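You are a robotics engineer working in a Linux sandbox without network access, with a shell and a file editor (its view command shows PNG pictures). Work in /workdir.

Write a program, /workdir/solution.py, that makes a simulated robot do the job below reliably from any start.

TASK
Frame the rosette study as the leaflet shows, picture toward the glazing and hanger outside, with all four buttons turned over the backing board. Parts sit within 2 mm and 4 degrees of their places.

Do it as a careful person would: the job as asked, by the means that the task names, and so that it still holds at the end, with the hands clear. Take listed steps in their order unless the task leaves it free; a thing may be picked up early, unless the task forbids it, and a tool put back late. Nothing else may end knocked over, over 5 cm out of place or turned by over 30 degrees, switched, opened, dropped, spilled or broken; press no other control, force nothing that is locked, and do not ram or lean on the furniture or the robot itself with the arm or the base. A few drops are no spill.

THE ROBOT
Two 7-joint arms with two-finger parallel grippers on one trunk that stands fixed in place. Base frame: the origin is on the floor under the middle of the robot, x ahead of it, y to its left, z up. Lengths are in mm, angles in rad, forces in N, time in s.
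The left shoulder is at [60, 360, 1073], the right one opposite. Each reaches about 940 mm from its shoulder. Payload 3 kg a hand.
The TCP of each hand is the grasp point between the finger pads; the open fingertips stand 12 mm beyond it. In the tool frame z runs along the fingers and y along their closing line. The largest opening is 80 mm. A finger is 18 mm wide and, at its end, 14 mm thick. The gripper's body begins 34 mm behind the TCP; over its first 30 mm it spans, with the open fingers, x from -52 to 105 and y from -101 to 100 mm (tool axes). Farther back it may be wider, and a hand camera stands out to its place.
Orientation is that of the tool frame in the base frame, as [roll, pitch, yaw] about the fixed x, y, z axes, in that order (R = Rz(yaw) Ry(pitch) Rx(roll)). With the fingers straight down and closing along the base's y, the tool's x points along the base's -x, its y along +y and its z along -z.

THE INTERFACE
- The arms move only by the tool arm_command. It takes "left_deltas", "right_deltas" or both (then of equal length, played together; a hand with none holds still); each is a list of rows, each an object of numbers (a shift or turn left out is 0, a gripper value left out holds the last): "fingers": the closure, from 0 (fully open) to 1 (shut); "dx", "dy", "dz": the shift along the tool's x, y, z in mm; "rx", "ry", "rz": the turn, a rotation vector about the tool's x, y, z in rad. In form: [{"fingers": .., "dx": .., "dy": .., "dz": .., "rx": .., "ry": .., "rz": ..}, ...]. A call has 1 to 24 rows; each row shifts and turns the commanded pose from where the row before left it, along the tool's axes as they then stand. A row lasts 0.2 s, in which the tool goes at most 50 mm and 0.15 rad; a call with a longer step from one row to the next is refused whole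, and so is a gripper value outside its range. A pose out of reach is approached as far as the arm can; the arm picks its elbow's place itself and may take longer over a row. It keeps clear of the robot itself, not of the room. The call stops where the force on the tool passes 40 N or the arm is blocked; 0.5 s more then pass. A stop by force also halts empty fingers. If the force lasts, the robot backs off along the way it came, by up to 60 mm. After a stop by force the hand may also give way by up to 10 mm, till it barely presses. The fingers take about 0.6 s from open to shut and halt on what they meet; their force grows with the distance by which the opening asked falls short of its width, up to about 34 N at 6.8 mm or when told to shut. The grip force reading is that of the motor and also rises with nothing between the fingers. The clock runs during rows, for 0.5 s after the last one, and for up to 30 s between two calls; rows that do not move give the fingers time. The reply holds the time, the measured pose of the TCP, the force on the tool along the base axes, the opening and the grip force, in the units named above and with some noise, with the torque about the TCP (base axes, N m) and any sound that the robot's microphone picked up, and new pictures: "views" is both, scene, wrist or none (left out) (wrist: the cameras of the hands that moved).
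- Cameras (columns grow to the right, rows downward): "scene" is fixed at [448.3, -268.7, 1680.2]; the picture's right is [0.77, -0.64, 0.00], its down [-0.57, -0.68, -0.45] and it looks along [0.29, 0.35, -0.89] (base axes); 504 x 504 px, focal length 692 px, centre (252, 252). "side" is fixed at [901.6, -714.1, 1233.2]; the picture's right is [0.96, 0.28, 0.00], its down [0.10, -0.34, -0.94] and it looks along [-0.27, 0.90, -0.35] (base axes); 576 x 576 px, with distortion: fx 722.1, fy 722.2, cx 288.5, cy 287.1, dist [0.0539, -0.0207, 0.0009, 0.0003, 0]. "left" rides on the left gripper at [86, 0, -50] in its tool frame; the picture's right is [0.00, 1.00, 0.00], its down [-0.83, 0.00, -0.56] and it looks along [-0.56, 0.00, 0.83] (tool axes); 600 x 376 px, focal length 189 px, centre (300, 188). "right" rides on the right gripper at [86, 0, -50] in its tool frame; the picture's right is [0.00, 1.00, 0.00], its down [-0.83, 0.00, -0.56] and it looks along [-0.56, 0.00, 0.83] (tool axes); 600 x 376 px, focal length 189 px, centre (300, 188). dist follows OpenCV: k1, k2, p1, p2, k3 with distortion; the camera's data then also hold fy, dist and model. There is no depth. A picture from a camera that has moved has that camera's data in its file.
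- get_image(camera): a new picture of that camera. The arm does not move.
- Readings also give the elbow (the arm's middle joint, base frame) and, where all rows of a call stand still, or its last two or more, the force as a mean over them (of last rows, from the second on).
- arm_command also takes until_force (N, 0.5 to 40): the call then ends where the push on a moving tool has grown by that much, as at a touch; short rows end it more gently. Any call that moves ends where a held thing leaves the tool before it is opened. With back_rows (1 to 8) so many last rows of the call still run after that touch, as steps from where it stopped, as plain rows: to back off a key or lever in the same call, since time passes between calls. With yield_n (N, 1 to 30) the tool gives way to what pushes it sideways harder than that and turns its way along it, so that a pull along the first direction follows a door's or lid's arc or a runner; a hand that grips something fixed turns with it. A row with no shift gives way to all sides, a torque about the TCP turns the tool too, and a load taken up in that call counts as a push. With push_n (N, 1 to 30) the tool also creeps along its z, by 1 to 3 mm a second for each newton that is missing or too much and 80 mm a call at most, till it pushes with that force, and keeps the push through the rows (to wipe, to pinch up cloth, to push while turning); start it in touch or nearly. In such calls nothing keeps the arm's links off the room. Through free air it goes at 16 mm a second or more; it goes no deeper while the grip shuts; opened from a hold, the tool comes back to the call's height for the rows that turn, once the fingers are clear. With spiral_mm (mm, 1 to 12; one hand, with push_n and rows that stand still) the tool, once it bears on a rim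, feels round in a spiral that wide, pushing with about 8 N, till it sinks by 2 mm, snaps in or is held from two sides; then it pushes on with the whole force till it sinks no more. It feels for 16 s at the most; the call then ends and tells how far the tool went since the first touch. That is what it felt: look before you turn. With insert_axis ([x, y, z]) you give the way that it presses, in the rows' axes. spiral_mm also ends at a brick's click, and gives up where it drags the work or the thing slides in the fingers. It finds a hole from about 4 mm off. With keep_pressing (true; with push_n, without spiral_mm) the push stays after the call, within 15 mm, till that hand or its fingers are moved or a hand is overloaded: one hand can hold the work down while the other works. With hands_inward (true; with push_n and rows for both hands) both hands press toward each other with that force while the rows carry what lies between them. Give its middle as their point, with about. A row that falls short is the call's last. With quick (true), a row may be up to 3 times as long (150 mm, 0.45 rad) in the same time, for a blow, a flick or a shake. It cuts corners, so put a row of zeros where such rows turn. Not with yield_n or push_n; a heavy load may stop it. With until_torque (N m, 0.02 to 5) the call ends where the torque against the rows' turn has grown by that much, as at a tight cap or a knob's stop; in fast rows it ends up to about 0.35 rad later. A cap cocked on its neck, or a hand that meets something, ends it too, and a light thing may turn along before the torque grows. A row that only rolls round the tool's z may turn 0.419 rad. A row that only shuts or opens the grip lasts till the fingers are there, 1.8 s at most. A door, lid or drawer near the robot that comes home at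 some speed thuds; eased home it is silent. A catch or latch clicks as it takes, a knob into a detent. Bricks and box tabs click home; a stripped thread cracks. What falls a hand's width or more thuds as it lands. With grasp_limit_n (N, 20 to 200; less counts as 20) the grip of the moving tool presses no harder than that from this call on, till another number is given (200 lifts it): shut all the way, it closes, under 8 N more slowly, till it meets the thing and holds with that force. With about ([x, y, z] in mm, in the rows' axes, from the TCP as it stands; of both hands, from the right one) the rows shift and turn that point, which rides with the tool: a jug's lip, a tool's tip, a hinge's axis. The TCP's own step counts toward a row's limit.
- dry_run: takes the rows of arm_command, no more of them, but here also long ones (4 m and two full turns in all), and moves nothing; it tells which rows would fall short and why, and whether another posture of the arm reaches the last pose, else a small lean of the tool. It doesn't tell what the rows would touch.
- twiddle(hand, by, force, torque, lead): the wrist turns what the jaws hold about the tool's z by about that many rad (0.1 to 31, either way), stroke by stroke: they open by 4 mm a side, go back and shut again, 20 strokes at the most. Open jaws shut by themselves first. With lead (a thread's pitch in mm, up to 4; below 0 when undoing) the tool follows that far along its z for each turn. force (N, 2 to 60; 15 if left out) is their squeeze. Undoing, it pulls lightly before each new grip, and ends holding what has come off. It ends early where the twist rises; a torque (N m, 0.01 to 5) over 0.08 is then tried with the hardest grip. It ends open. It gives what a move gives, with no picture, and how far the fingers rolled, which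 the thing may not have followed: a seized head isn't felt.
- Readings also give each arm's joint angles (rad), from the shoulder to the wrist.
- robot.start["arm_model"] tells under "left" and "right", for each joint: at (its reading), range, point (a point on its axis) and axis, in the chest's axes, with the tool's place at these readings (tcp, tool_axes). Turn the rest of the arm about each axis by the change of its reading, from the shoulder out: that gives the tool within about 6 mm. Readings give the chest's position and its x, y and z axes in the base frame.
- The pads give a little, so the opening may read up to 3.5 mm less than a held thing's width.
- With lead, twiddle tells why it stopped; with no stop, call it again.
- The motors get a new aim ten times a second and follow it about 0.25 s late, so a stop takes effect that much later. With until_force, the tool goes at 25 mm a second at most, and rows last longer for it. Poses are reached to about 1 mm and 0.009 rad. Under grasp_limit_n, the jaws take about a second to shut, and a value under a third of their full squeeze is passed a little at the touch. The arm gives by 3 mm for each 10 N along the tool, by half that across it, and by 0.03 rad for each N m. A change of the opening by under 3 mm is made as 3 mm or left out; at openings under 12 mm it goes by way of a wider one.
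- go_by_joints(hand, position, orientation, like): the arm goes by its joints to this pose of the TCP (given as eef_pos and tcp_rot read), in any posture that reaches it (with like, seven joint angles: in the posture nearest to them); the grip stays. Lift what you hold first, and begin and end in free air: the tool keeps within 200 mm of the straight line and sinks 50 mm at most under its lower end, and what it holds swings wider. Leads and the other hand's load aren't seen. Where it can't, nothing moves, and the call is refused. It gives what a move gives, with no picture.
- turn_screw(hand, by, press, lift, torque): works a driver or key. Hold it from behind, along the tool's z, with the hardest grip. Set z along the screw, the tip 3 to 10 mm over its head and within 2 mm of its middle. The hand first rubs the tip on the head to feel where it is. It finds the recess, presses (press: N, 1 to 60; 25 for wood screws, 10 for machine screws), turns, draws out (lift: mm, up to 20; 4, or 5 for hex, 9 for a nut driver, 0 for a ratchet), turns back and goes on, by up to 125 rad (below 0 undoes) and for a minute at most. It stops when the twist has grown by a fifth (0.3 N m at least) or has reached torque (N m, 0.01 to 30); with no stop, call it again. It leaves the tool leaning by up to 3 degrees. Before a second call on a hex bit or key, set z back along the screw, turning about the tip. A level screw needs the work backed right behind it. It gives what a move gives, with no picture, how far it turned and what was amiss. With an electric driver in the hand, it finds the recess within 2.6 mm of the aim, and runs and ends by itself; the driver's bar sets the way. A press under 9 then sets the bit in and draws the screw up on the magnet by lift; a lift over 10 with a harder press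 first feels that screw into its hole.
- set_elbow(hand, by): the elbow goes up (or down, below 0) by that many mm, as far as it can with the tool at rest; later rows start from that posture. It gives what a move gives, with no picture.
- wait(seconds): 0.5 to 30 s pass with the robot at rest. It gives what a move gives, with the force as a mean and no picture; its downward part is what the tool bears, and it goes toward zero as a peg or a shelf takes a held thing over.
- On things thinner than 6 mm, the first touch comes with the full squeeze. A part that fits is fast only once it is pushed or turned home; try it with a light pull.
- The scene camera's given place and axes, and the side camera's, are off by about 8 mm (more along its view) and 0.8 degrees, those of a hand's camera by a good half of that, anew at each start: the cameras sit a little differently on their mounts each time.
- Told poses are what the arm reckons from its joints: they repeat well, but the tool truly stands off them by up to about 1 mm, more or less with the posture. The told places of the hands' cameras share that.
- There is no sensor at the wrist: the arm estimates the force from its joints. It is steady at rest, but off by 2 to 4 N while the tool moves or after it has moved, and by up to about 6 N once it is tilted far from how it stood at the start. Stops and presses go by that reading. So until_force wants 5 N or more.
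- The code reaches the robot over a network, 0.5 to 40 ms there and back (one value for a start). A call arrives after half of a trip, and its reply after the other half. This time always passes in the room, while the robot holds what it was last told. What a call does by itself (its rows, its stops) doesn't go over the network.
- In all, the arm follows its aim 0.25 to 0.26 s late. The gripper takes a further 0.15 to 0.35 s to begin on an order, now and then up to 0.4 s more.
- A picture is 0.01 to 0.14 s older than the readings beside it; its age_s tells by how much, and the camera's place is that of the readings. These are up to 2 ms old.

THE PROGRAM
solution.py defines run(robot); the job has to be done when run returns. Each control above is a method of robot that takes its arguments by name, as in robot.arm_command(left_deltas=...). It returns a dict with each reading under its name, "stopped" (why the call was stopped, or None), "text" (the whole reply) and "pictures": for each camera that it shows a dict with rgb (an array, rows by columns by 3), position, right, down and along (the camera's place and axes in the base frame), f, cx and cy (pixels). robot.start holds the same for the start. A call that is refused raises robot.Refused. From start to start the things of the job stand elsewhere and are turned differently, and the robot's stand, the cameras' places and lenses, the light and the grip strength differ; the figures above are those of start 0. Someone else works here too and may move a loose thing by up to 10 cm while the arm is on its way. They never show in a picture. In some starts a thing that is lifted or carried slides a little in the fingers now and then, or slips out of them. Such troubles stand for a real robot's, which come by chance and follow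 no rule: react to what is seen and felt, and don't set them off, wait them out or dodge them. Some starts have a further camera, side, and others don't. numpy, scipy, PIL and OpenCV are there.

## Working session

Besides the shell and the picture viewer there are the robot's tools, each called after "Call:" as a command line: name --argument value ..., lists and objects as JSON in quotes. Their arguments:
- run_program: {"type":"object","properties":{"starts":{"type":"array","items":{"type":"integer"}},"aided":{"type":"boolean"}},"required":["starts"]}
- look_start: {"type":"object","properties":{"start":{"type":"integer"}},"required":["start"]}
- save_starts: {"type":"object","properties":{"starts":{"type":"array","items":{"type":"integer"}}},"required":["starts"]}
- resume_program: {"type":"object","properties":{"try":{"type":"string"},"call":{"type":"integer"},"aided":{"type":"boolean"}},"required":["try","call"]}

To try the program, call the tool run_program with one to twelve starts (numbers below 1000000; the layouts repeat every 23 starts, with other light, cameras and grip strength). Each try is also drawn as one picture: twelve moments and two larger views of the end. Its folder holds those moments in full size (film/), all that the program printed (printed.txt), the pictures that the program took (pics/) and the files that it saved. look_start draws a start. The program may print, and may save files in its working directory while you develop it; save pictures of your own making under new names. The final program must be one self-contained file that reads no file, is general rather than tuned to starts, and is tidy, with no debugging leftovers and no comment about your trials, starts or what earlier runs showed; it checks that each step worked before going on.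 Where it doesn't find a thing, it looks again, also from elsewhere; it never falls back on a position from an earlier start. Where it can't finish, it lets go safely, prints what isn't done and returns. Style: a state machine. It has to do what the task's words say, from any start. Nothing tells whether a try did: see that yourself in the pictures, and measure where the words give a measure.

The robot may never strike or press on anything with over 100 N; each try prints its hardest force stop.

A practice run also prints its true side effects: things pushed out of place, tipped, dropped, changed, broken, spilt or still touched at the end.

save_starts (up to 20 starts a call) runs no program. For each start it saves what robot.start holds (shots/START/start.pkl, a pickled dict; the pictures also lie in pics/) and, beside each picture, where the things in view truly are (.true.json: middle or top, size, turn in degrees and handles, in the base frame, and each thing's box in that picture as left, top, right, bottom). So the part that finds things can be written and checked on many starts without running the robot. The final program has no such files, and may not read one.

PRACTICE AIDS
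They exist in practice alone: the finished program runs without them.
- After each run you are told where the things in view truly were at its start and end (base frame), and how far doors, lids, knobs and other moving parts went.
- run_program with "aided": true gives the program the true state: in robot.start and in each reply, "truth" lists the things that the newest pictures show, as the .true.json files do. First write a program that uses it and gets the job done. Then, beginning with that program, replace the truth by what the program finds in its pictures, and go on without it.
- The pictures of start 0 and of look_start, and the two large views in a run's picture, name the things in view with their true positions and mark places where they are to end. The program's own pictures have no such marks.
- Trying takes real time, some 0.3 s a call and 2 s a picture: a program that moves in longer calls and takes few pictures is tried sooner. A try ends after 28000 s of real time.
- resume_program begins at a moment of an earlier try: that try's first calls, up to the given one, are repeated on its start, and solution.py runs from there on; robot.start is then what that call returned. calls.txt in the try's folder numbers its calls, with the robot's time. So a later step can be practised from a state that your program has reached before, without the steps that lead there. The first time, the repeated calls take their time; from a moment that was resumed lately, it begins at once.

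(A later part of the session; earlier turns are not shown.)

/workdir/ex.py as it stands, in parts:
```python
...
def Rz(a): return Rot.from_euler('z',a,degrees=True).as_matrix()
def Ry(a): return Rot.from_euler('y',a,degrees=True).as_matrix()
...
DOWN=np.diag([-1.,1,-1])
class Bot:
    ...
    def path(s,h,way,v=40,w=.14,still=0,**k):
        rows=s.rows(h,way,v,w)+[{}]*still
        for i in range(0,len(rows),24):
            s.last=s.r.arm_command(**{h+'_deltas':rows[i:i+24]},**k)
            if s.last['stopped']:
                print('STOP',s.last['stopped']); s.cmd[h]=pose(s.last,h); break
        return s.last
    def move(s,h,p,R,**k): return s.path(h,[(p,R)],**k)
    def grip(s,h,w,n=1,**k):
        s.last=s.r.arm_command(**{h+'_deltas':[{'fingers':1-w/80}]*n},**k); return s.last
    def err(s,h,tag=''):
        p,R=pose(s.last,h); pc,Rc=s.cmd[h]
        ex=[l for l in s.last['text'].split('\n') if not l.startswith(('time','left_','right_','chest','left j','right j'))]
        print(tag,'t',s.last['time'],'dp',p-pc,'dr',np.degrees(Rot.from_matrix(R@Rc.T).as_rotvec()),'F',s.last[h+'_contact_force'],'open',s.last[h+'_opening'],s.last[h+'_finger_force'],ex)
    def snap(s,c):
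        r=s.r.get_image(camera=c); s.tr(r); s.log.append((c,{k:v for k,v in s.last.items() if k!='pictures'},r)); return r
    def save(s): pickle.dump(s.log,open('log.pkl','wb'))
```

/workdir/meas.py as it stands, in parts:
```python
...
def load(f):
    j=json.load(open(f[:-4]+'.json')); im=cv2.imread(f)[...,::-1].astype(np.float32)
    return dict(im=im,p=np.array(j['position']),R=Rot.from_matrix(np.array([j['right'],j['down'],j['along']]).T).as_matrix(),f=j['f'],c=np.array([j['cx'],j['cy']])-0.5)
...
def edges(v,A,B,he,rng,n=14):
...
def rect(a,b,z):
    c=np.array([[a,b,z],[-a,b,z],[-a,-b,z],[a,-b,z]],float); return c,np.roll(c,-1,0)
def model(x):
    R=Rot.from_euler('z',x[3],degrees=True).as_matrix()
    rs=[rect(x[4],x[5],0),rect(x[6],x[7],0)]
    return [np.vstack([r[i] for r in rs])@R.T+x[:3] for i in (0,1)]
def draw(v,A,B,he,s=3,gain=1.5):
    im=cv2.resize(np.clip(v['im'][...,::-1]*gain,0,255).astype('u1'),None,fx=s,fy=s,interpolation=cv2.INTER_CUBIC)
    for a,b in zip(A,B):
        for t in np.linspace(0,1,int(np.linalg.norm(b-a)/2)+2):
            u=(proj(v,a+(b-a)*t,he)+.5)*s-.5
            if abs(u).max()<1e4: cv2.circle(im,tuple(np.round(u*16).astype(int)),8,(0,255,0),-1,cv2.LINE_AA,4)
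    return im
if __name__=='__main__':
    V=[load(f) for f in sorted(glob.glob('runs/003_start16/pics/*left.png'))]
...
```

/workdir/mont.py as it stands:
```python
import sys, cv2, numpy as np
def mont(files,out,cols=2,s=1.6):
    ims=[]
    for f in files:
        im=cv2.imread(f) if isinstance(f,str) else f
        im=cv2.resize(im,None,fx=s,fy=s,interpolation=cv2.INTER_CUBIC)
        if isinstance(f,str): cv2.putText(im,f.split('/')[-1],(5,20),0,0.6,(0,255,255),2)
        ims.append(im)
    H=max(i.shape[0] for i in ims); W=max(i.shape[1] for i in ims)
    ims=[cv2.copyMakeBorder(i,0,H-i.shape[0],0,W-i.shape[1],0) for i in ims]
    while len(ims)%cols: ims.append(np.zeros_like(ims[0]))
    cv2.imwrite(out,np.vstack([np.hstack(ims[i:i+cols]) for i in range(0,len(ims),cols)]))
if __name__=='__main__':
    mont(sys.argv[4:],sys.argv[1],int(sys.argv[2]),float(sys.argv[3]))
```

```bash
cd /workdir; cat > m2.py <<'E'
import meas,sys
from meas import *
np.set_printoptions(precision=3,suppress=True,linewidth=170)
def proj(v,P,he):
    R=v['R']@Rot.from_rotvec(he[3:6]).as_matrix(); p=v['p']+v['R']@he[:3]+(he[11:14] if len(he)>11 else 0)
    q=(P-p)@R; n=q[...,:2]/np.maximum(q[...,2:],1); r2=(n**2).sum(-1,keepdims=True)
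    return v['c']+he[7:9]+v['f']*(1+he[6])*n*(1+he[9]*r2)*[1,1+he[10]]
meas.proj=proj
for run in ['004_start16','004_start39']:
  for free in (0,1):
    V=[load(f) for f in sorted(glob.glob(f'runs/{run}/pics/*left.png'))][1:]
    x=np.r_[506.5,163,778,-88.4,102,80,76.5,54.5,np.zeros(11+3*len(V))]
    he=lambda x,i: np.r_[x[8:19],x[19+3*i:22+3*i]]
    for rng in (8,6,4,3,3,3,2,2):
        M=[edges(v,*model(x),he(x,i),rng) for i,v in enumerate(V)]
        def res(x,sp=False):
            A,B=model(x); r=[]
            for i,(v,m) in enumerate(zip(V,M)):
                k=m[:,0].astype(int); P=A[k]+(B[k]-A[k])*m[:,1:2]
                r.append(((proj(v,P,he(x,i))-m[:,2:4])*m[:,4:6]).sum(1))
            if sp: return r
            return np.concatenate(r+[x[8:11]/4,x[11:14]/.01,x[14:19]*[100,1,1,100,100]*(.1 if free else 30),x[19:]/.7,[(x[4]-102)*3,(x[2]-778)*.1]])
        s=least_squares(res,x,loss='soft_l1',f_scale=max(.3,rng/8),x_scale='jac',max_nfev=15); x=s.x
    print(x[:8],x[8:14],x[14:19],np.median(abs(s.fun)), x[19:].std())
    for m,r in list(zip(M,res(x,1)))[:9:2]: print('  ',np.array([np.median(r[m[:,0]==k]) if (m[:,0]==k).any() else 0 for k in range(8)]))
    if run=='004_start16' and not free:
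        import pickle; pickle.dump((x,V,[he(x,i) for i in range(9)]),open('v/m.pkl','wb'))
        cv2.imwrite('v/a.jpg',draw(V[6],*model(x),he(x,6),3,1.8))
E
python3 m2.py
```

```text
[505.912 163.092 776.783 -88.311 102.037  79.802  75.766  54.641] [-2.564  0.831  2.005  0.006  0.002 -0.007] [ 0.     0.001 -0.001 -0.    -0.   ] 0.24569737441613776 0.15255287829143244
   [-0.663  0.029  2.256  0.04   0.448 -0.026 -0.011  0.06 ]
   [-0.319 -0.003  0.974 -0.413  0.51  -0.09  -0.296  0.07 ]
   [-0.375 -0.038 -0.039  0.03   0.914  0.119  1.202  0.032]
   [-0.967 -0.104  0.275  0.121  0.507  0.137 -0.647 -0.009]
   [-0.445  0.073  0.873 -0.083  0.511 -0.098 -0.501  0.038]
[505.924 163.062 776.277 -88.24  101.981  79.605  75.685  54.583] [-2.411  0.749  1.21   0.004  0.002 -0.009] [ 0.012  0.16   0.459 -0.002 -0.003] 0.25472127904141106 0.17397163135922905
   [-0.9    0.091  1.076  0.023  0.281  0.045 -0.114  0.14 ]
   [-0.573  0.105  0.765 -0.296  0.367 -0.044 -0.292  0.176]
   [-0.28  -0.042  0.003  0.003  1.111  0.125  1.393  0.005]
   [-0.715 -0.107  0.334  0.001  0.818  0.065 -0.516 -0.006]
   [-0.678  0.039  0.936  0.004  0.277  0.031 -0.294  0.052]
[505.552 163.875 777.018 -88.3   102.     79.763  75.636  54.56 ] [-0.191 -3.324  6.014 -0.004  0.01   0.008] [ 0.     0.001 -0.001 -0.    -0.   ] 0.25539347457870915 0.1377225009215733
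   [-0.462  0.035  0.     0.152  0.43   0.019 -0.005 -0.057]
   [-0.12   0.072  0.955 -1.242  0.518 -0.137 -0.232  0.161]
   [-0.416  0.026 -0.037  0.038  0.899  0.109 -0.74   0.11 ]
   [-0.819  0.024  0.298  0.002  0.746  0.067 -0.861  0.097]
   [-0.209  0.272  0.905  0.044  0.721 -0.19  -0.257 -0.767]
[505.588 163.853 776.926 -88.313 101.984  79.67   75.624  54.54 ] [ 0.034 -2.851  5.867 -0.003  0.01   0.008] [ 0.003  0.308  0.278  0.    -0.003] 0.26535911765059916 0.1538326315467196
   [-0.626  0.138  0.     0.193  0.292  0.017 -0.024 -0.039]
   [-0.252  0.152  0.771 -1.152  0.427 -0.074 -0.273  0.299]
   [-0.303 -0.041 -0.016  0.016  1.077  0.138 -0.628  0.048]
   [-0.664 -0.02   0.473  0.021  0.953  0.071 -0.65   0.031]
   [-0.414  0.284  0.748  0.082  0.523 -0.172 -0.166 -0.405]
```

View /workdir/v/a.jpg

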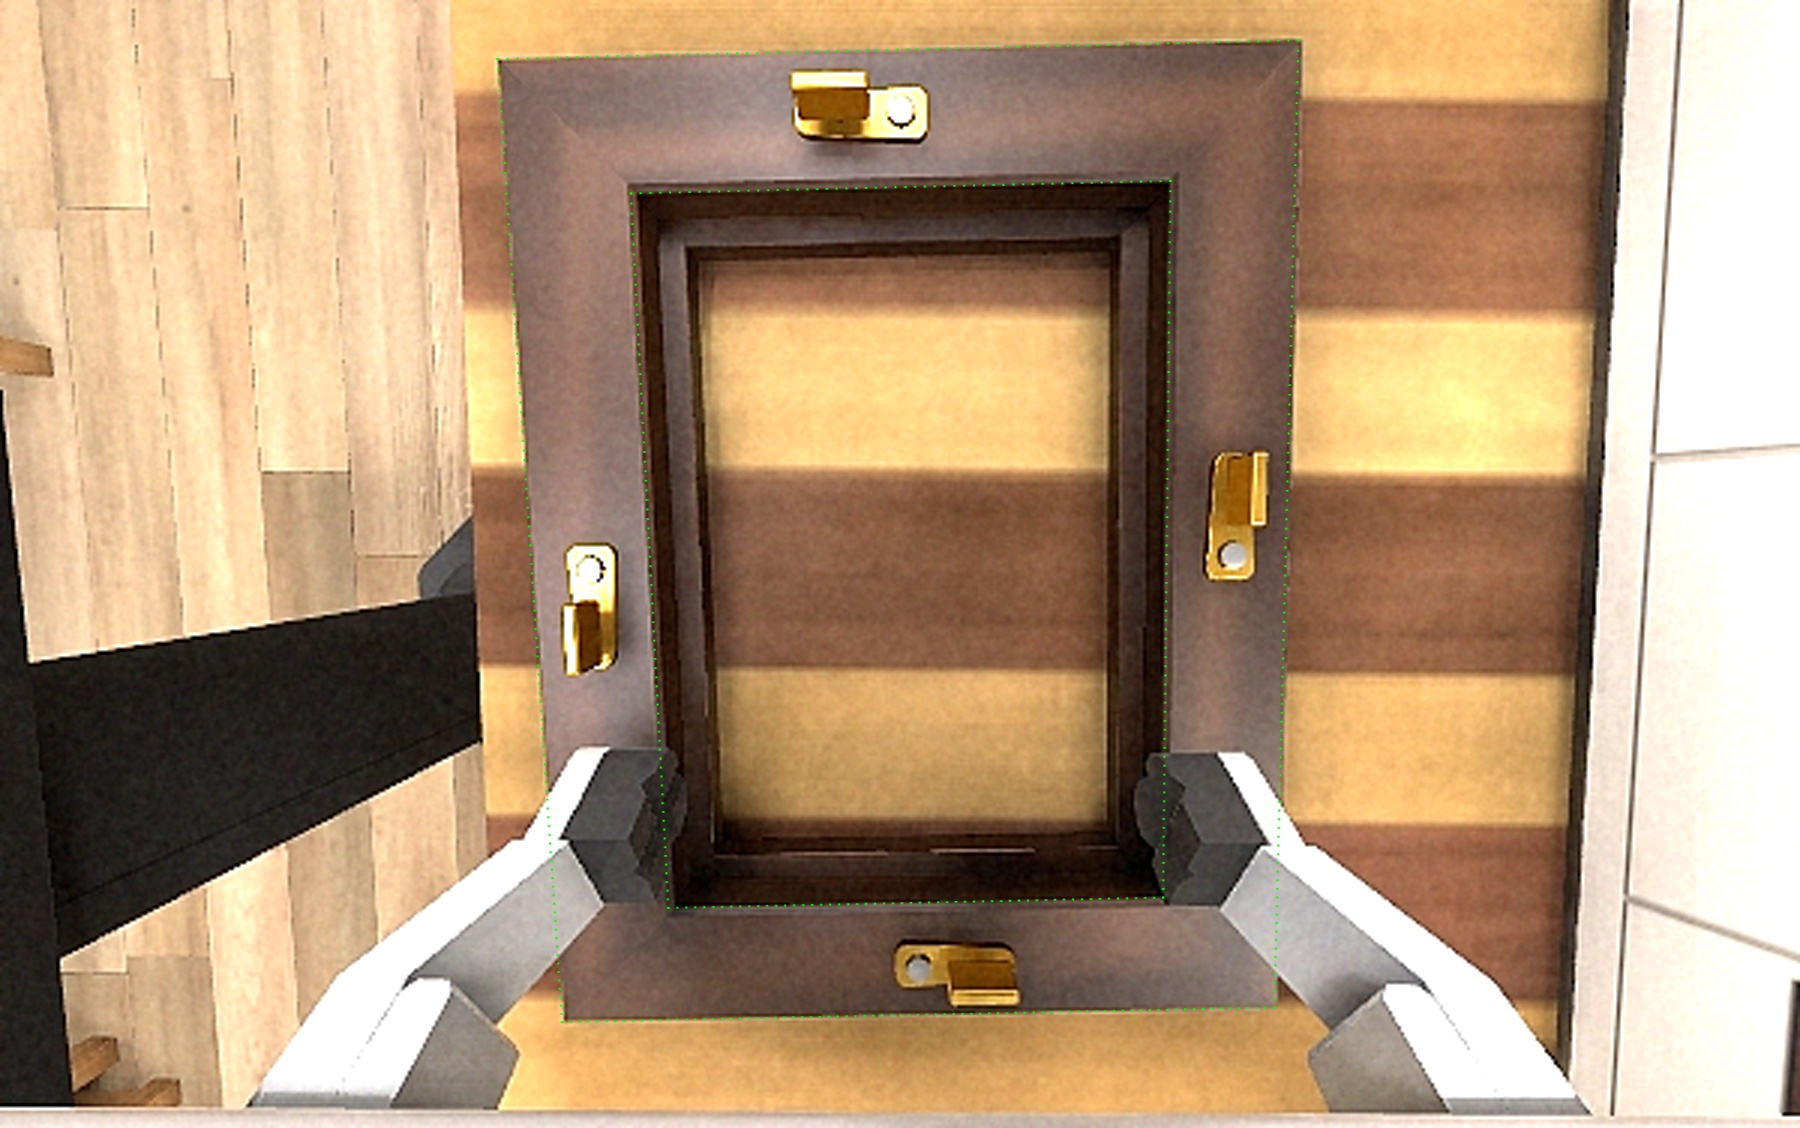

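```bash
cd /workdir; cat > m3.py <<'E'
import meas,sys,pickle
from meas import *
np.set_printoptions(precision=2,suppress=True,linewidth=170)
def model(x):
    R=Rot.from_euler('z',x[3],degrees=True).as_matrix()
    rs=[rect(102,80,0),rect(75+x[4],53+x[4],-x[5]),rect(75+x[6],53+x[6],0),rect(75-x[7],53-x[7],-18)]
    return [np.vstack([r[i] for r in rs])@R.T+x[:3] for i in (0,1)]
def proj(v,P,he):
    R=v['R']@Rot.from_rotvec(he[3:6]).as_matrix(); p=v['p']+v['R']@he[:3]+he[6:9]
    q=(P-p)@R; n=q[...,:2]/np.maximum(q[...,2:],1)
    return v['c']+v['f']*n
meas.proj=proj
def vis(v,x):
    c=Rot.from_euler('z',-x[3],degrees=True).apply(v['p']-x[:3]); o=np.array([c[1],-c[0],-c[1],c[0]]); h=np.array([53,75,53,75])
    return np.r_[o<h+27-5,(h-o)/c[2]>.1,(o-h)/c[2]>.9,(h-6-o)/c[2]>.1]
if __name__=='__main__':
  for run in ['004_start39','004_start16']:
    V=[load(f) for f in sorted(glob.glob(f'runs/{run}/pics/*left.png'))][1:]
    x=np.r_[506,163,778,-88.3,1,1.5,2.5,5,np.zeros(6+3*len(V))]
    he=lambda x,i: np.r_[x[8:14],x[14+3*i:17+3*i]]
    for rng in (8,6,4,3,2,2,1.5,1.5):
        M=[edges(v,*model(x),he(x,i),rng) for i,v in enumerate(V)]
        M=[m[vis(v,x)[m[:,0].astype(int)]&((rng<4)|(m[:,0]<4))] for m,v in zip(M,V)]
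        def res(x,sp=False):
            A,B=model(x); r=[]
            for i,(v,m) in enumerate(zip(V,M)):
                k=m[:,0].astype(int); P=A[k]+(B[k]-A[k])*m[:,1:2]
                r.append(((proj(v,P,he(x,i))-m[:,2:4])*m[:,4:6]).sum(1))
            if sp: return r
            return np.concatenate(r+[x[8:11]/4,x[11:14]/.01,x[14:]/.3,(x[4:8]-[1,1.5,2.5,5])*.3])
        s=least_squares(res,x,loss='soft_l1',f_scale=max(.3,rng/8),x_scale='jac',max_nfev=15); x=s.x
    print(x[:8],x[8:11],x[11:14]*57.3,np.median(abs(s.fun)), x[14:].std())
    for m,r in list(zip(M,res(x,1)))[:9:2]: print('  ',np.array([np.median(r[m[:,0]==k]) if (m[:,0]==k).any() else 0 for k in range(16)]))
  pickle.dump((x,V,[he(x,i) for i in range(9)]),open('v/m.pkl','wb'))
  # cross-section: back-project the edge strength of all views on the (offset, z) plane of one side
  R=Rot.from_euler('z',x[3],degrees=True).as_matrix()
  o=np.arange(-10,30,.05); z=np.arange(14,-20,-.05); O,Z=np.meshgrid(o,z); acc=0
  for i,v in enumerate(V):
    for ax,sg in((0,1),(0,-1),(1,1),(1,-1)):
      pr=0
      for t in np.r_[-45:-25:2,25:45:2]:
        P=np.stack([sg*(75+O),O*0+t,Z] if ax==0 else [O*0+t,sg*(53+O),Z],-1)@R.T+x[:3]
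        u=proj(v,P,he(x,i)).astype('f4'); pr=pr+cv2.remap(np.log(v['im'].mean(2)+10),u[...,0],u[...,1],cv2.INTER_CUBIC)/20
      pr=cv2.GaussianBlur(pr,(0,0),2); g=np.hypot(*np.gradient(pr)); acc=acc+np.minimum(g,.012)
  im=cv2.cvtColor((255*(acc/acc.max())**1.5).astype('u1'),8)
  for k in range(-10,30,5): cv2.line(im,((k+10)*20,0),((k+10)*20,999),(0,120,0)); cv2.putText(im,str(k),((k+10)*20,15),0,.5,(0,255,255))
  for k in range(-20,14,5): cv2.line(im,(0,(14-k)*20),(999,(14-k)*20),(0,120,0)); cv2.putText(im,str(k),(0,(14-k)*20),0,.5,(0,255,255))
  cv2.imwrite('v/a.png',im)
E
python3 m3.py
```

```text
[505.84 163.97 777.52 -88.35   1.12   0.79   2.5    4.41] [-0.17 -3.81  5.35] [-0.34  0.57  0.5 ] 0.17904653870332668 0.19163782811849703
   [ 0.25  0.02  0.    0.1   0.1   0.03  0.   -0.13  0.    0.    0.    0.   -0.2  -0.06  0.   -0.03]
   [ 0.29 -0.05  0.41 -0.89  0.11 -0.01  0.    0.05  0.    0.    0.    0.   -0.02  0.02  0.    0.22]
   [ 0.18 -0.37 -0.02 -0.    0.12  0.15  0.12 -0.01  0.    0.    0.    0.    0.03  0.45  0.24 -0.11]
   [ 0.24 -0.08  0.02 -0.1   0.05 -0.12  0.18 -0.04  0.    0.    0.    0.    0.05  0.13  0.09  0.03]
   [ 0.25 -0.29  0.3   0.18  0.27 -0.06  0.   -0.17  0.    0.    0.    0.   -0.07  0.44  0.   -0.13]
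[506.26 163.21 776.99 -88.34   1.01   0.47   2.5    4.56] [-2.57  0.43  1.76] [ 0.28  0.17 -0.38] 0.13317377062656122 0.1238398815874936
   [-0.03 -0.04  0.54 -0.02  0.21 -0.03  0.   -0.03  0.    0.    0.    0.   -0.   -0.05  0.   -0.05]
   [ 0.11 -0.16  0.57 -0.49  0.15 -0.07  0.    0.07  0.    0.    0.    0.    0.12  0.    0.    0.07]
   [ 0.1  -0.23  0.09  0.05  0.02  0.08  0.01  0.02  0.    0.    0.    0.    0.13  0.34  0.29 -0.11]
   [ 0.14 -0.13 -0.02  0.07 -0.09  0.02 -0.03 -0.02  0.    0.    0.    0.    0.24  0.11  0.12 -0.  ]
   [ 0.06 -0.23  0.41  0.1   0.14 -0.02  0.    0.08  0.    0.    0.    0.    0.01  0.37  0.   -0.12]
```

View /workdir/v/a.png

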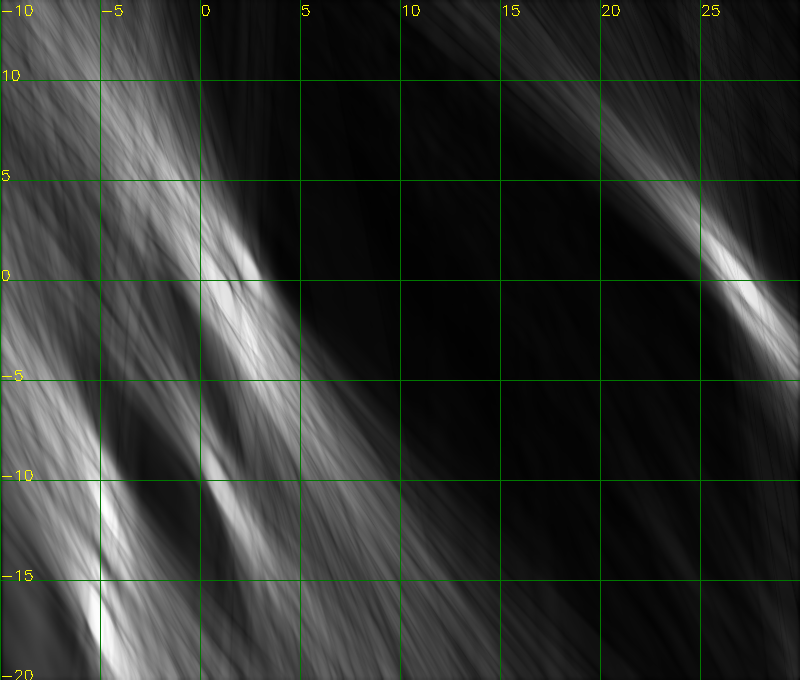

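```bash
cd /workdir; cat > truth.py <<'E'
import json,glob,numpy as np
def truth(i):
    T={}
    for f in glob.glob(f'/workdir/shots/{i}/pics/*.true.json'):
        for t in json.load(open(f))['things']: T[t['name']]=t
    return T
E
cat > t.py <<'E'
from truth import *
np.set_printoptions(precision=1,suppress=True,linewidth=170)
N=['glazing pane','window mount','rosette study','backing board']; offs=[]; piv=[]
for i in range(23):
    T=truth(i); a=np.radians(T[N[0]]['yaw']); u=np.array([np.cos(a),np.sin(a),0]); d=np.array([-u[1],u[0],0]); v=np.array([0,0,1])*np.cos(.05)+d*np.sin(.05)
    if 'framing rack' in T: offs.append([[(np.array(T[n]['centre'])-T['framing rack']['centre'])@w for n in N] for w in (u,d)])
    fr=T['picture frame']; b=np.radians(fr['yaw']); Rf=np.array([[np.cos(b),np.sin(b)],[-np.sin(b),np.cos(b)]])
    try: piv.append([[Rf@(np.array(T[n+' turn button'][k])-fr['centre'])[:2] for k in('pivot','centre')] for n in('right','back','left','front')])
    except KeyError: pass
    s=''
    for n in N:
        for sh in ([60,-360,1073],[60,360,1073]):
            best=None
            for g in sorted(range(-60,61,5),key=abs):
                z=-np.array([0,0,1])*np.cos(np.radians(g))+u*np.sin(np.radians(g))
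                p=np.array(T[n]['centre'])+v*45-u*np.sign(g)*20
                w=p-207*z-sh; e=w-z*(w@z); w=w-88*e/np.linalg.norm(e)
                if np.linalg.norm(w)<705: best=g;break
            s+=f'{str(best):>5}'
        s+=' |'
    L=T.get('framing leaflet')
    if L:
        a=np.radians(L['yaw']); ul=np.array([np.cos(a),np.sin(a),0]); dl=np.array([-ul[1],ul[0],0]); 
        s+=' frame '+str(np.array([(np.array(fr['centre'])-L['centre'])@w for w in(ul,dl)])+[0,96.5])+f" {(fr['yaw']-L['yaw']+90)%180-90} rack"+str(np.array([(np.array(T[N[2]]['centre'])-12*d-L['centre'])@w for w in(ul,dl)])+[0,96.5])+f" {T[N[0]]['yaw']-L['yaw']}"
    print(f'{i:2}',s)
print(np.mean(offs,0),np.std(offs,0)); print(np.mean(piv,0).reshape(4,4))
E
python3 t.py
cat > m4.py <<'E'
import m3,pickle
from m3 import *
x,V,H=pickle.load(open('v/m.pkl','rb'))
def box(lo,hi):
    c=np.array([[i,j,k] for i in(0,1) for j in(0,1) for k in(0,1)]); P=np.where(c,hi,lo).astype(float)
    E=[(a,b) for a in range(8) for b in range(a) if abs(c[a]-c[b]).sum()==1]
    return np.array([[P[a],P[b]] for a,b in E])
def crop(v,he,E,s,half,gain=1.5,c=None):
    U=proj(v,E,he); c=(U.reshape(-1,2).mean(0) if c is None else np.array(c)).astype(int); o=c-half
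    im=cv2.warpAffine(np.clip(v['im'][...,::-1]*gain,0,255).astype('u1'),np.array([[s,0,-o[0]*s],[0,s,-o[1]*s]],float),tuple(int(h*2*s) for h in half),flags=cv2.INTER_CUBIC)
    for a,b in (U-o)*s: cv2.line(im,tuple((a*16).astype(int)),tuple((b*16).astype(int)),(0,255,0),1,cv2.LINE_AA,4)
    return im
if __name__=='__main__':
  E=np.vstack([box([84.5,-5,.3],[93.5,20,1.5]),box([87.5,6,1.5],[90.5,20,11.5])])
  ims=[]
  for i in(6,5):
    for k in range(4):
        R=Rot.from_euler('z',x[3]+90*k,degrees=True).as_matrix()
        ims.append(crop(V[i],H[i],E@R.T+x[:3],6,np.array([36,30]),1.2))
  cv2.imwrite('v/a.jpg',np.vstack([np.hstack(ims[:4]),np.hstack(ims[4:])]))
E
python3 m4.py
```

```text
 0     0   20 |   15   25 | None   30 | None   40 | frame [  14.8 -131.9] 84.0 rack[ 271.5 -129. ] -7.0
 1     0    0 |    0    0 |   10    0 | None    5 | frame [  53.7 -135.4] 7.0 rack[ 282.8 -127.6] 0.0
 2     0   60 |    0   40 |    0   30 |    0   25 | frame [  21.2 -135.4] -15.0 rack[ 315. -127.] 34.0
 3     0 None |    0 None |    5 None |   25 None | frame [  88.4 -133.3] 81.0 rack[ 300.2 -117. ] 5.0
 4     0 None | None None | None None | None None | frame [  61.5 -150.3] -11.0 rack[ 329.3 -129.6] -22.0
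 5     0 None |    0 None |    0 None |    0 None | frame [ -40.  -143.5] -65.0 rack[ 221.7 -129.9] 18.0
 6     0   10 |    0    5 |    0    5 |    0    5 | frame [  -1.4 -139.7] -33.0 rack[ 283.9 -135.5] 19.0
 7     0   15 |    0   20 |    0   20 |   20   25 | frame [  -7.8 -140.4] 12.0 rack[ 281.  -133.3] -2.0
 8     0    5 |    0    5 |    0    5 |    0    5 | frame [  45.2 -149. ] 78.0 rack[ 250.8 -142. ] 18.0
 9     0    0 |    0    5 |    0   10 |    0   25 |
10     0 None |    0 None |    0 None |    0 None | frame [  28. -130.] -8.0 rack[ 330.2 -124.7] 7.0
11     0 None |    0 None |    0 None |    0 None | frame [  -1.  -129.5] -89.0 rack[ 297.5 -124.6] -33.0
12     0   35 |    0   50 | None None | None None | frame [  26.6 -132.2] -5.0 rack[ 272.4 -120.2] -17.0
13     0   20 |    5   20 |   15   20 |   35   20 | frame [   7.2 -138.4] -79.0 rack[ 257.8 -130.4] 13.0
14     0   45 |    0   35 |    5   30 |   10   30 | frame [  83.5 -144. ] -83.0 rack[ 299.7 -133.1] 25.0
15     0    5 |    0   10 | None   20 | None   40 | frame [ -24.  -142.5] 79.0 rack[ 286.7 -138.8] -30.0
16     0    0 |    0    0 |    0    0 |    0    0 | frame [  19.1 -159.3] 0.0 rack[ 316.9 -121.5] 9.0
17     0    5 |    5   10 | None   15 | None   20 | frame [ -33.9 -138.3] -36.0 rack[ 281.4 -117.6] -7.0
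18     0   40 |    0   30 |    0   30 |    0   25 | frame [   7.8 -123.4] 17.0 rack[ 266.8 -124.2] 18.0
19     0 None |    0 None |    0 None |    0 None | frame [  -1.  -126.5] -4.0 rack[ 321.5 -130. ] 17.0
20     0   45 |    5   50 |   15 None |   45 None | frame [ -60.1 -133.3] -21.0 rack[ 238.4 -119.1] 4.0
21     0    5 |    0   15 | None   20 | None   30 | frame [  59.4 -136.8] 28.0 rack[ 299.6 -136.2] -18.0
22     0   10 |    0 None |    0 None |    0 None | frame [  65.  -132.5] -22.0 rack[ 323.9 -100.1] -15.0
[[  0.2   0.1   0.1   0.1]
 [-59.6 -22.2  12.4  49.4]] [[0.4 0.4 0.4 0.4]
 [0.4 0.4 0.4 0.5]]
[[ 88.1  -0.1  88.    9.8]
 [  0.1  65.8  -9.9  65.8]
 [-87.8  -0.2 -87.9 -10.2]
 [  0.1 -66.2   9.9 -66. ]]
```

View /workdir/v/a.jpg

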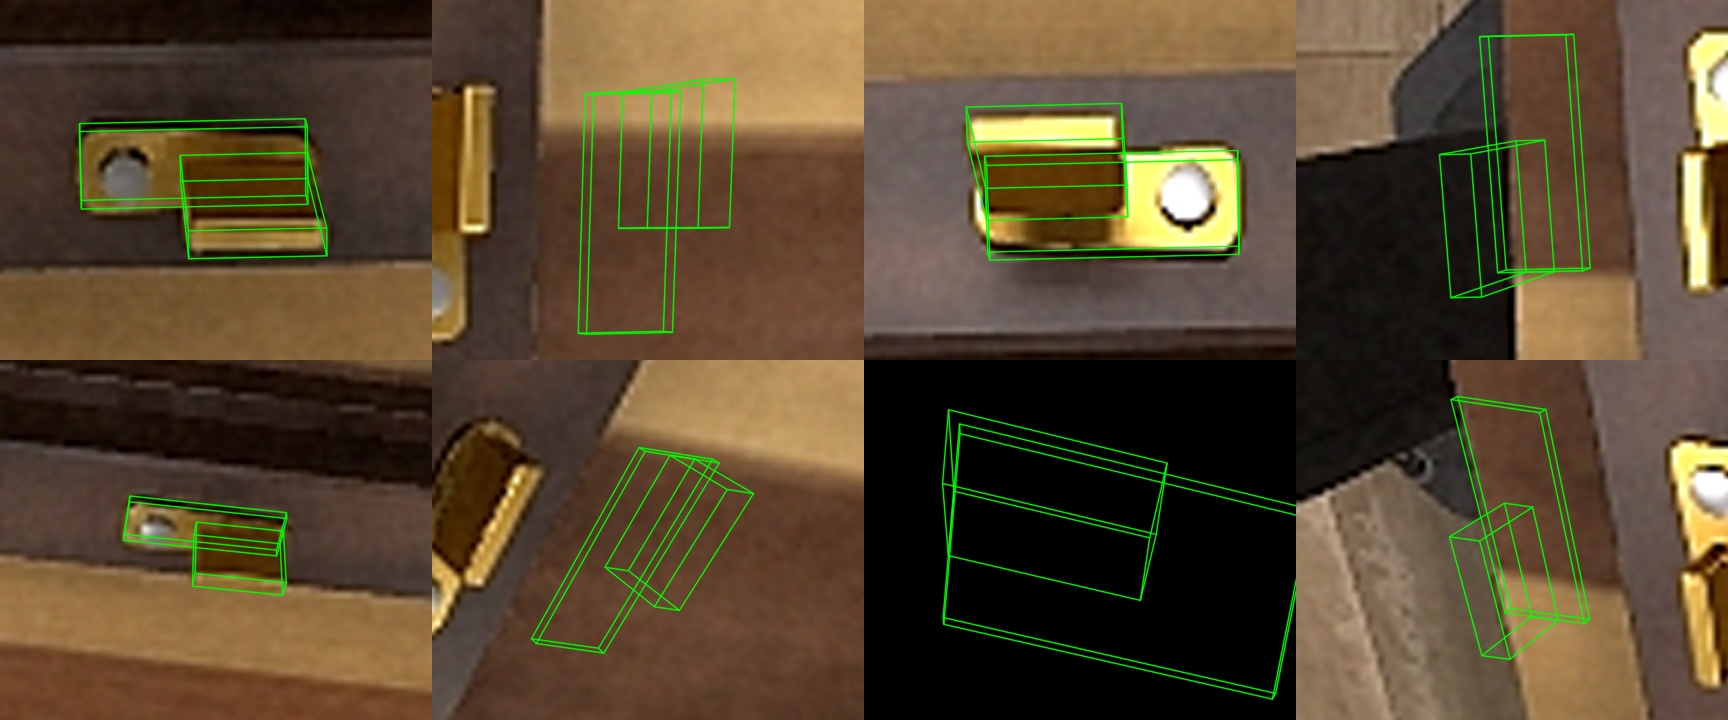

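```bash
cd /workdir; cat > solution.py <<'E'
import sys; sys.path.insert(0,'/workdir')
from ex import *
Z=np.array([0,0,1.])
def run(robot):
    sys.stdout=open('out.txt','w',buffering=1)
    b=Bot(robot); h='right'
    fc=np.array([506.7,163.2,778.]); Rf=Rz(-88.35); uf,df=Rf[:,0],Rf[:,1]
    Rr=Rz(-79); u,d=Rr[:,0],Rr[:,1]; rc=np.array([555,-133,768.])
    R=Rz(-60)@DOWN@Ry(-25); al=R@np.array([-.56,0,.83]); b.move('left',fc+[0,0,30]-al*300-R@[86,0,-50],R)
    def tool(u,tau):
        f=np.cross(u,Z); t=np.radians(tau); z=-(Z*np.cos(t)+f*np.sin(t)); return np.array([u,np.cross(z,u),z]).T
    depth=10.5
    for name,top,t in[('glazing pane',-56.8,2),('window mount',-17.6,2.5),('rosette study',15.2,2),('backing board',51.2,3)]:
        R=tool(u,0); g=rc+d*(top-3)+u*33+Z*100
        b.path(h,[(g+Z*140,R,18)]); b.move(h,g+Z*50,R,still=2); b.snap(h)
        b.move(h,g,R,v=15,still=2); b.err(h,name); b.snap(h)
        b.grip(h,0); b.err(h,'grip'); b.snap(h)
        b.move(h,g+Z*130,R,v=20); b.err(h,'lift'); b.snap(h)
        wall=fc+df*54-Z*depth
        R=tool(uf,20); p=wall-df*(2+t/2)+uf*33-R[:,2]*100+Z*(t/2*.34)
        b.move(h,p+Z*130,R); b.move(h,p+Z*25,R,still=2); b.err(h,'hover'); b.snap(h); b.snap('left'); print(b.T[name], p+Z*25+R@[-33,0,47])
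        b.move(h,p+Z*.5,R,v=4,still=2); b.err(h,'stand'); b.snap(h); b.snap('left'); print(b.T[name])
        b.grip(h,80); b.err(h,'open'); b.snap(h); b.snap('left'); print(b.T[name])
        def lean(th,tau,c,L=106):
            R=tool(uf,tau); a=np.radians(th); q=wall-df*(t*np.cos(a)+L*np.sin(a))+Z*L*np.cos(a)
            return q-R@[0,40,12-c],R
        the=np.degrees(np.arccos((depth+2+2.4+7)/106))
        b.path(h,[lean(45+(the-45)*k,20-10*k,10-3*k,106.5-k) for k in np.linspace(0,1,12)],v=6); b.err(h,'low'); b.snap(h); b.snap('left'); print(b.T[name])
        p,R=b.cmd[h]; b.move(h,p-df*10,R,v=1); b.err(h,'off'); b.snap(h); b.snap('left'); print(b.T[name],b.T['picture frame'])
        b.move(h,p+Z*80,R,still=2); b.snap(h); b.move(h,p+Z*200,R)
    b.grip(h,0)
    for k,(a,nm) in enumerate(zip((88,66,88,66),('right','back','left','front'))):
        Rb=Rf@Rz(90*k); o,tn=Rb[:,0],Rb[:,1]; pv=fc+o*a; R=tool(uf,0)
        ho,ht=(9,14) if k%2==0 else (14,9)
        def at(ang,back=1.5):
            a=np.radians(ang); e=tn*np.cos(a)-o*np.sin(a); n=o*np.cos(a)+tn*np.sin(a)
            return pv+e*13+n*back+o*ho+tn*ht+Z*(12+4),R
        p=at(0,6)[0]; b.move(h,p+Z*30,R); b.move(h,p,R,v=10)
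        b.path(h,[at(x) for x in range(0,46,9)],v=3); b.err(h,nm); b.snap('left'); print(b.T[nm+' turn button']['now'],b.T['picture frame'])
        b.path(h,[at(x) for x in range(54,91,9)],v=3); b.err(h,nm); b.snap('left'); print(b.T[nm+' turn button']['now'],b.T['picture frame'])
        p=at(90,5)[0]; b.path(h,[(p,R),(p+Z*30,R)])
    b.move(h,fc+Z*100+uf*30,R,still=2); b.snap(h)
    b.path(h,[(rc+Z*200,tool(u,0),40)]); R=tool(u,0); g=rc+d*79+Z*60
    b.move(h,g+Z*50,R,still=2); b.snap(h); b.move(h,g,R,v=10); b.grip(h,0); b.err(h,'rack grip')
    b.move(h,g-d*30,R,v=4,until_force=15); b.err(h,'pulled'); b.grip(h,40); b.move(h,b.cmd[h][0]+Z*100,R,still=2); b.snap(h); print(b.T['framing rack'])
    b.save()
E
```

```text
(no output)
```

Call:
run_program --starts '[16]' --aided true

```text
start 16: the program ran to its end; ended at 153 s after 153 calls; force stops 0; side effects: none; picture: runs/005_start16/film.png
truly, at the start (base frame, mm): picture frame middle [507.0, 163.0, 769.0], turned -88.0 degrees; glazing pane middle [496.0, -145.0, 821.0], turned -79.0 degrees; window mount middle [533.0, -138.0, 821.0], turned -79.0 degrees; rosette study middle [567.0, -131.0, 821.0], turned -79.0 degrees; backing board middle [603.0, -124.0, 821.0], turned -79.0 degrees; framing leaflet middle [762.0, 191.0, 893.0], turned -88.0 degrees; back turn button middle [572.0, 175.0, 782.0], turned to 0.0 degrees (shut 0.0, open 90.0); framing rack middle [555.0, -133.0, 797.0], turned -79.0 degrees; paper towel middle [770.0, -295.0, 760.0], its own corners [[717.0, -214.0, 761.0], [690.0, -351.0, 760.0], [823.0, -377.0, 760.0], [849.0, -239.0, 761.0]], 100% lying open; blank sheet middle [530.0, -360.0, 760.0], its own corners [[449.0, -283.0, 761.0], [461.0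, -448.0, 761.0], [610.0, -437.0, 761.0], [599.0, -273.0, 761.0]], 100% lying open; left turn button middle [494.0, 251.0, 782.0], turned to 0.0 degrees (shut 0.0, open 90.0); mixing flap middle [790.0, -365.0, 772.0], turned to 180.0 degrees (shut 0.0, open 180.0); right turn button middle [519.0, 75.0, 782.0], turned to 0.0 degrees (shut 0.0, open 90.0); front turn button middle [441.0, 151.0, 782.0], turned to 0.0 degrees (shut 0.0, open 90.0); bronze pan middle [861.0, -275.0, 767.0], turned -90.0 degrees; copper pan middle [861.0, -291.0, 767.0], turned -90.0 degrees
truly, at the end (base frame, mm): picture frame middle [515.0, 155.0, 769.0], turned -95.0 degrees; glazing pane middle [515.0, 155.0, 768.0], turned -95.0 degrees; window mount middle [524.0, 161.0, 779.0], turned -96.0 degrees; rosette study middle [527.0, 160.0, 782.0], turned -95.0 degrees; backing board middle [527.0, 160.0, 785.0], turned -95.0 degrees; framing rack middle [536.0, -137.0, 797.0], turned -79.0 degrees; left turn button middle [514.0, 243.0, 782.0], turned to 0.1 degrees (shut 0.0, open 90.0); front turn button middle [449.0, 151.0, 782.0], turned to 2.2 degrees (shut 0.0, open 90.0); right turn button middle [517.0, 66.0, 782.0], turned to 0.0 degrees (shut 0.0, open 90.0); back turn button middle [582.0, 158.0, 782.0], turned to 0.0 degrees (shut 0.0, open 90.0); paper towel middle [770.0, -295.0, 760.0], its own corners [[717.0, -214.0, 761.0], [690.0, -351.0, 760.0], [823.0, -377.0, 760.0], [849.0, -239.0, 761.0]], 100% lying open; flower painting middle [843.0, -120.0, 761.0], its own corners [[764.0, -38.0, 762.0], [775.0, -207.0, 763.0], [920.0, -200.0, 762.0], [914.0, -35.0, 762.0]], 100% lying open; blank sheet middle [530.0, -360.0, 760.0], its own corners [[449.0, -283.0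, 761.0], [461.0, -448.0, 761.0], [610.0, -437.0, 761.0], [599.0, -273.0, 761.0]], 100% lying open; mixing flap middle [790.0, -365.0, 772.0], turned to 180.0 degrees (shut 0.0, open 180.0); copper pan middle [861.0, -291.0, 767.0], turned -90.0 degrees; deep gold pan middle [861.0, -307.0, 767.0], turned -90.0 degrees
truly, parts that move: back turn button turns from 0 (shut) to 90 (open) degrees: 0 at the start, 0 to 0 on the way, 0 at the end; left turn button turns from 0 (shut) to 90 (open) degrees: 0 at the start, 0 to 0.1 on the way, 0.1 at the end; mixing flap turns from 0 (shut) to 180 (open) degrees: 180 at the start, 180 to 180 on the way, 180 at the end; right turn button turns from 0 (shut) to 90 (open) degrees: 0 at the start, 0 to 0 on the way, 0 at the end; front turn button turns from 0 (shut) to 90 (open) degrees: 0 at the start, 0 to 2.2 on the way, 2.2 at the end; brush drawer slides from 0 (shut) to 300 (open) mm: 0 at the start, 0 to 0 on the way, 0 at the end
```

```bash
cd /workdir; sed -e "s/'name': //g; s/'size': \[[^]]*\], //g; s/'//g; s/\.0\b//g" runs/005*/out.txt
```

```text
glazing pane t 9.1 dp [ 0.3 -0.2 -0.2] dr [ 0.04 -0.2   0.1 ] F [-0.3, 4, -0.8] open 18 0 []
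grip t 10.2 dp [-0.2 -0.3 -0.1] dr [-0.13  0.07  0.22] F [-1.6, 3.6, -0.8] open 2.5 25.1 []
lift t 12.2 dp [-0.5  0.   0.2] dr [-0.09 -0.11  0.1 ] F [0, 3.4, 0] open 2.5 24.6 []
hover t 15.9 dp [0.36 0.   0.29] dr [-0.11 -0.03 -0.06] F [-0.4, 2.8, 0] open 2.5 24.7 []
{glazing pane, centre: [540, 164, 843], yaw: -88, tilt: 70, foot_top_z: [793, 894]} [539.56 164.15 842.64]
stand t 18.3 dp [ 0.26  0.9  -0.11] dr [-0.11 -0.03 -0.06] F [1.2, 4.1, 0.1] open 2.5 24.9 []
{glazing pane, centre: [540, 165, 818], yaw: -88, tilt: 70, foot_top_z: [768, 869]}
open t 19.9 dp [ 0.26  1.   -0.01] dr [-0.11 -0.03 -0.06] F [1, 4.2, 0.4] open 79.5 0.5 []
{glazing pane, centre: [524, 164, 807], yaw: -88, tilt: 48, foot_top_z: [767, 847]}
low t 23.9 dp [0.71 0.12 1.03] dr [-0.12  0.11 -0.06] F [1.2, 1.2, 2.9] open 79.3 0 []
{glazing pane, centre: [510, 163, 779], yaw: -88, tilt: 12, foot_top_z: [767, 792]}
off t 26.6 dp [0.3  0.21 0.53] dr [-0.11 -0.01  0.06] F [2.7, 3.4, -0.7] open 79.4 0 []
{glazing pane, centre: [500, 162, 779], yaw: -89, tilt: 12, foot_top_z: [767, 792]} {picture frame, centre: [498, 162, 769], yaw: -89, tilt: 0, foot_top_z: [760, 778]}
window mount t 35.3 dp [0.22 0.22 0.2 ] dr [ 0.13 -0.07 -0.01] F [1.2, 0.1, 0.7] open 18.5 0.1 []
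grip t 36.5 dp [-0.08  0.22  0.2 ] dr [0.09 0.11 0.1 ] F [0.2, -0.1, 0.6] open 2.4 25 []
lift t 38.4 dp [-0.08  0.02  0.2 ] dr [ 0.13 -0.07 -0.01] F [-0.2, 2.5, -0.7] open 2.4 25.6 []
hover t 42.1 dp [-0.39  0.01 -0.09] dr [ 0.22  0.21 -0.17] F [0.2, 3.2, -0.8] open 2.4 24.8 []
{window mount, centre: [538, 164, 843], yaw: -89, tilt: 71, foot_top_z: [792, 893]} [539.31 164.14 842.73]
stand t 44.5 dp [-1.29  1.01 10.01] dr [ 0.24 -0.37 -0.17] F [-4.6, -1.6, 16.8] open 2.4 24.9 []
{window mount, centre: [538, 165, 828], yaw: -89, tilt: 70, foot_top_z: [778, 879]}
open t 46.5 dp [-1.39  1.11  9.91] dr [ 0.12 -0.31 -0.23] F [0.3, 3.9, -0.2] open 80 0.1 []
{window mount, centre: [521, 165, 819], yaw: -88, tilt: 49, foot_top_z: [778, 860]}
low t 50.5 dp [-0.19  0.62  0.53] dr [ 0.29  0.   -0.06] F [-0.2, 2, 0.8] open 80 0 []
{window mount, centre: [507, 171, 791], yaw: -90, tilt: 12, foot_top_z: [778, 803]}
off t 53.1 dp [-0.19 -0.09  0.33] dr [ 0.17  0.   -0.06] F [0.2, 4.3, -1.2] open 79.9 0.2 []
{window mount, centre: [505, 170, 779], yaw: -90, tilt: 0, foot_top_z: [778, 781]} {picture frame, centre: [497, 163, 769], yaw: -89, tilt: 0, foot_top_z: [760, 778]}
rosette study t 61.7 dp [-0.87  0.37  0.1 ] dr [ 0.11  0.04 -0.18] F [-0.1, 0.8, -0.3] open 18.1 0.1 []
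grip t 62.9 dp [-0.57  0.37  0.1 ] dr [ 0.15 -0.18 -0.07] F [0.8, 1, -0.2] open 1.6 25 []
lift t 64.9 dp [-1.07  0.07  0.4 ] dr [ 0.12 -0.   -0.18] F [0.1, 3.4, 0.8] open 2 24.8 []
hover t 68.6 dp [-1.34  0.2   0.29] dr [0.11 0.32 0.17] F [1.2, 2.5, -0.4] open 2 24.8 []
{rosette study, centre: [538, 164, 843], yaw: -88, tilt: 70, foot_top_z: [793, 893]} [539.56 164.15 842.64]
stand t 71 dp [-2.24  1.2  11.99] dr [ 0.3  -0.59  0.11] F [-5, -4.8, 22.3] open 1.6 24.7 []
{rosette study, centre: [538, 165, 830], yaw: -88, tilt: 69, foot_top_z: [781, 880]}
open t 73.2 dp [-1.84  1.2  11.89] dr [ 0.31 -0.71  0.06] F [1.3, 1.9, -1.5] open 80 0.1 []
{rosette study, centre: [521, 165, 820], yaw: -88, tilt: 48, foot_top_z: [781, 860]}
low t 77.2 dp [-0.89 -0.08 -0.17] dr [-0.11 -0.12  0.06] F [0.6, 1.3, 0.9] open 80 0 []
{rosette study, centre: [505, 169, 791], yaw: -89, tilt: 11, foot_top_z: [781, 802]}
off t 79.8 dp [-1.3   0.61  0.23] dr [-0.11 -0.12  0.06] F [0, 3.7, -0.5] open 80 0 []
{rosette study, centre: [505, 170, 782], yaw: -89, tilt: 0, foot_top_z: [781, 783]} {picture frame, centre: [495, 163, 769], yaw: -89, tilt: 0, foot_top_z: [760, 778]}
backing board t 88.4 dp [-1.01 -0.   -0.3 ] dr [ 0.02 -0.09 -0.24] F [1, 2.6, 0.9] open 18.1 0.1 []
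grip t 89.4 dp [-1.11 -0.   -0.2 ] dr [ 0.02 -0.09 -0.24] F [1.1, 2.4, 1.3] open 3 25.4 []
lift t 91.4 dp [-0.51 -0.   -0.7 ] dr [ 0.02 -0.09 -0.24] F [0.6, 0.9, -1] open 3 24.8 []
hover t 95.1 dp [-0.54  0.02  0.32] dr [0.11 0.2  0.23] F [-0.5, 2.5, -0.9] open 3 25.4 []
{backing board, centre: [539, 164, 844], yaw: -88, tilt: 70, foot_top_z: [793, 895]} [539.06 164.13 842.81]
stand t 97.5 dp [-1.64  1.22 11.72] dr [ 0.54 -0.64  0.34] F [-3.8, -2.1, 20.8] open 2.8 25.3 []
{backing board, centre: [539, 165, 832], yaw: -88, tilt: 68, foot_top_z: [782, 883]}
open t 100.2 dp [-1.54  1.22 12.32] dr [ 0.31 -0.82  0.34] F [-0.4, 1.9, 1.1] open 80 0.2 []
{backing board, centre: [522, 165, 823], yaw: -88, tilt: 47, foot_top_z: [782, 864]}
low t 104.2 dp [-1.69  0.13  0.13] dr [-0.01  0.23 -0.06] F [0, 0.4, 0.1] open 80 0.1 []
{backing board, centre: [507, 169, 791], yaw: -88, tilt: 6, foot_top_z: [783, 800]}
off t 106.8 dp [-1.29  0.51  0.33] dr [-0.    0.11 -0.06] F [1, 1.6, -1.5] open 80 0 []
{backing board, centre: [507, 169, 785], yaw: -88, tilt: 0, foot_top_z: [783, 788]} {picture frame, centre: [495, 163, 769], yaw: -89, tilt: 0, foot_top_z: [760, 778]}
right t 116.1 dp [-1.3  -0.17  0.3 ] dr [0.11 0.09 0.06] F [1, -0.7, -0.3] open 0 19.2 []
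0 {picture frame, centre: [495, 163, 769], yaw: -89, tilt: 0, foot_top_z: [760, 778]}
right t 117.7 dp [-1.91  1.02  0.4 ] dr [0.11 0.09 0.06] F [0.6, 4.2, 1.3] open 0 20 []
0 {picture frame, centre: [491, 164, 769], yaw: -91, tilt: 0, foot_top_z: [760, 778]}
back t 123.2 dp [-1.48  0.29  0.4 ] dr [0.11 0.09 0.06] F [0.8, 1.9, -1.1] open 0 19.8 []
0 {picture frame, centre: [491, 164, 769], yaw: -91, tilt: 0, foot_top_z: [760, 778]}
back t 124.8 dp [-1.37  0.28 -0.2 ] dr [0.11 0.09 0.06] F [-1.1, 1.6, -1.1] open 0 19.4 []
0 {picture frame, centre: [491, 164, 769], yaw: -91, tilt: 0, foot_top_z: [760, 778]}
left t 130.6 dp [12.6  -9.43  6.5 ] dr [ 0.57  0.11 -0.06] F [-3, 7.6, 7.5] open 0 19.7 []
0 {picture frame, centre: [492, 154, 769], yaw: -91, tilt: 0, foot_top_z: [760, 778]}
left t 132.1 dp [ 11.71 -10.12   6.4 ] dr [0.51 0.22 0.06] F [-6.1, 4.5, 10.1] open 0 19.3 []
0.1 {picture frame, centre: [498, 149, 769], yaw: -92, tilt: 0, foot_top_z: [760, 778]}
front t 137.7 dp [ 12.68 -12.29   6.3 ] dr [0.28 0.21 0.29] F [-4.3, 0.1, 13.1] open 0 19.8 []
1.5 {picture frame, centre: [509, 150, 769], yaw: -94, tilt: 0, foot_top_z: [760, 778]}
front t 139.3 dp [ 14.77 -13.98   6.2 ] dr [0.17 0.1  0.06] F [-2.4, -7.5, 12.8] open 0 19.2 []
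2.2 {picture frame, centre: [516, 155, 769], yaw: -96, tilt: 0, foot_top_z: [760, 778]}
rack grip t 148.6 dp [ 13.15 -13.37  -0.6 ] dr [0.09 0.11 0.1 ] F [-1.7, 1, 1.2] open 6 25.1 []
pulled t 150.7 dp [ 13.   -13.15  -0.7 ] dr [0.09 0.11 0.1 ] F [3.5, 1.5, -0.4] open 6 24.8 []
{framing rack, centre: [536, -137, 797], yaw: -79, tilt: 0, foot_top_z: [760, 835]}
```

```bash
cd /workdir; ls runs/005*/pics/*.png | sed -n 5,20p | xargs -n1 basename | tr '\n' ' '; python3 mont.py v/a.jpg 3 1.1 $(ls runs/005*/pics/*.png | sed -n '5p;7,17p')
```

```text
005_right.png 007_right.png 009_right.png 012_right.png 015_right.png 016_left.png 019_right.png 020_left.png 022_right.png 023_left.png 026_right.png 027_left.png 029_right.png 030_left.png 032_right.png 037_right.png 
```

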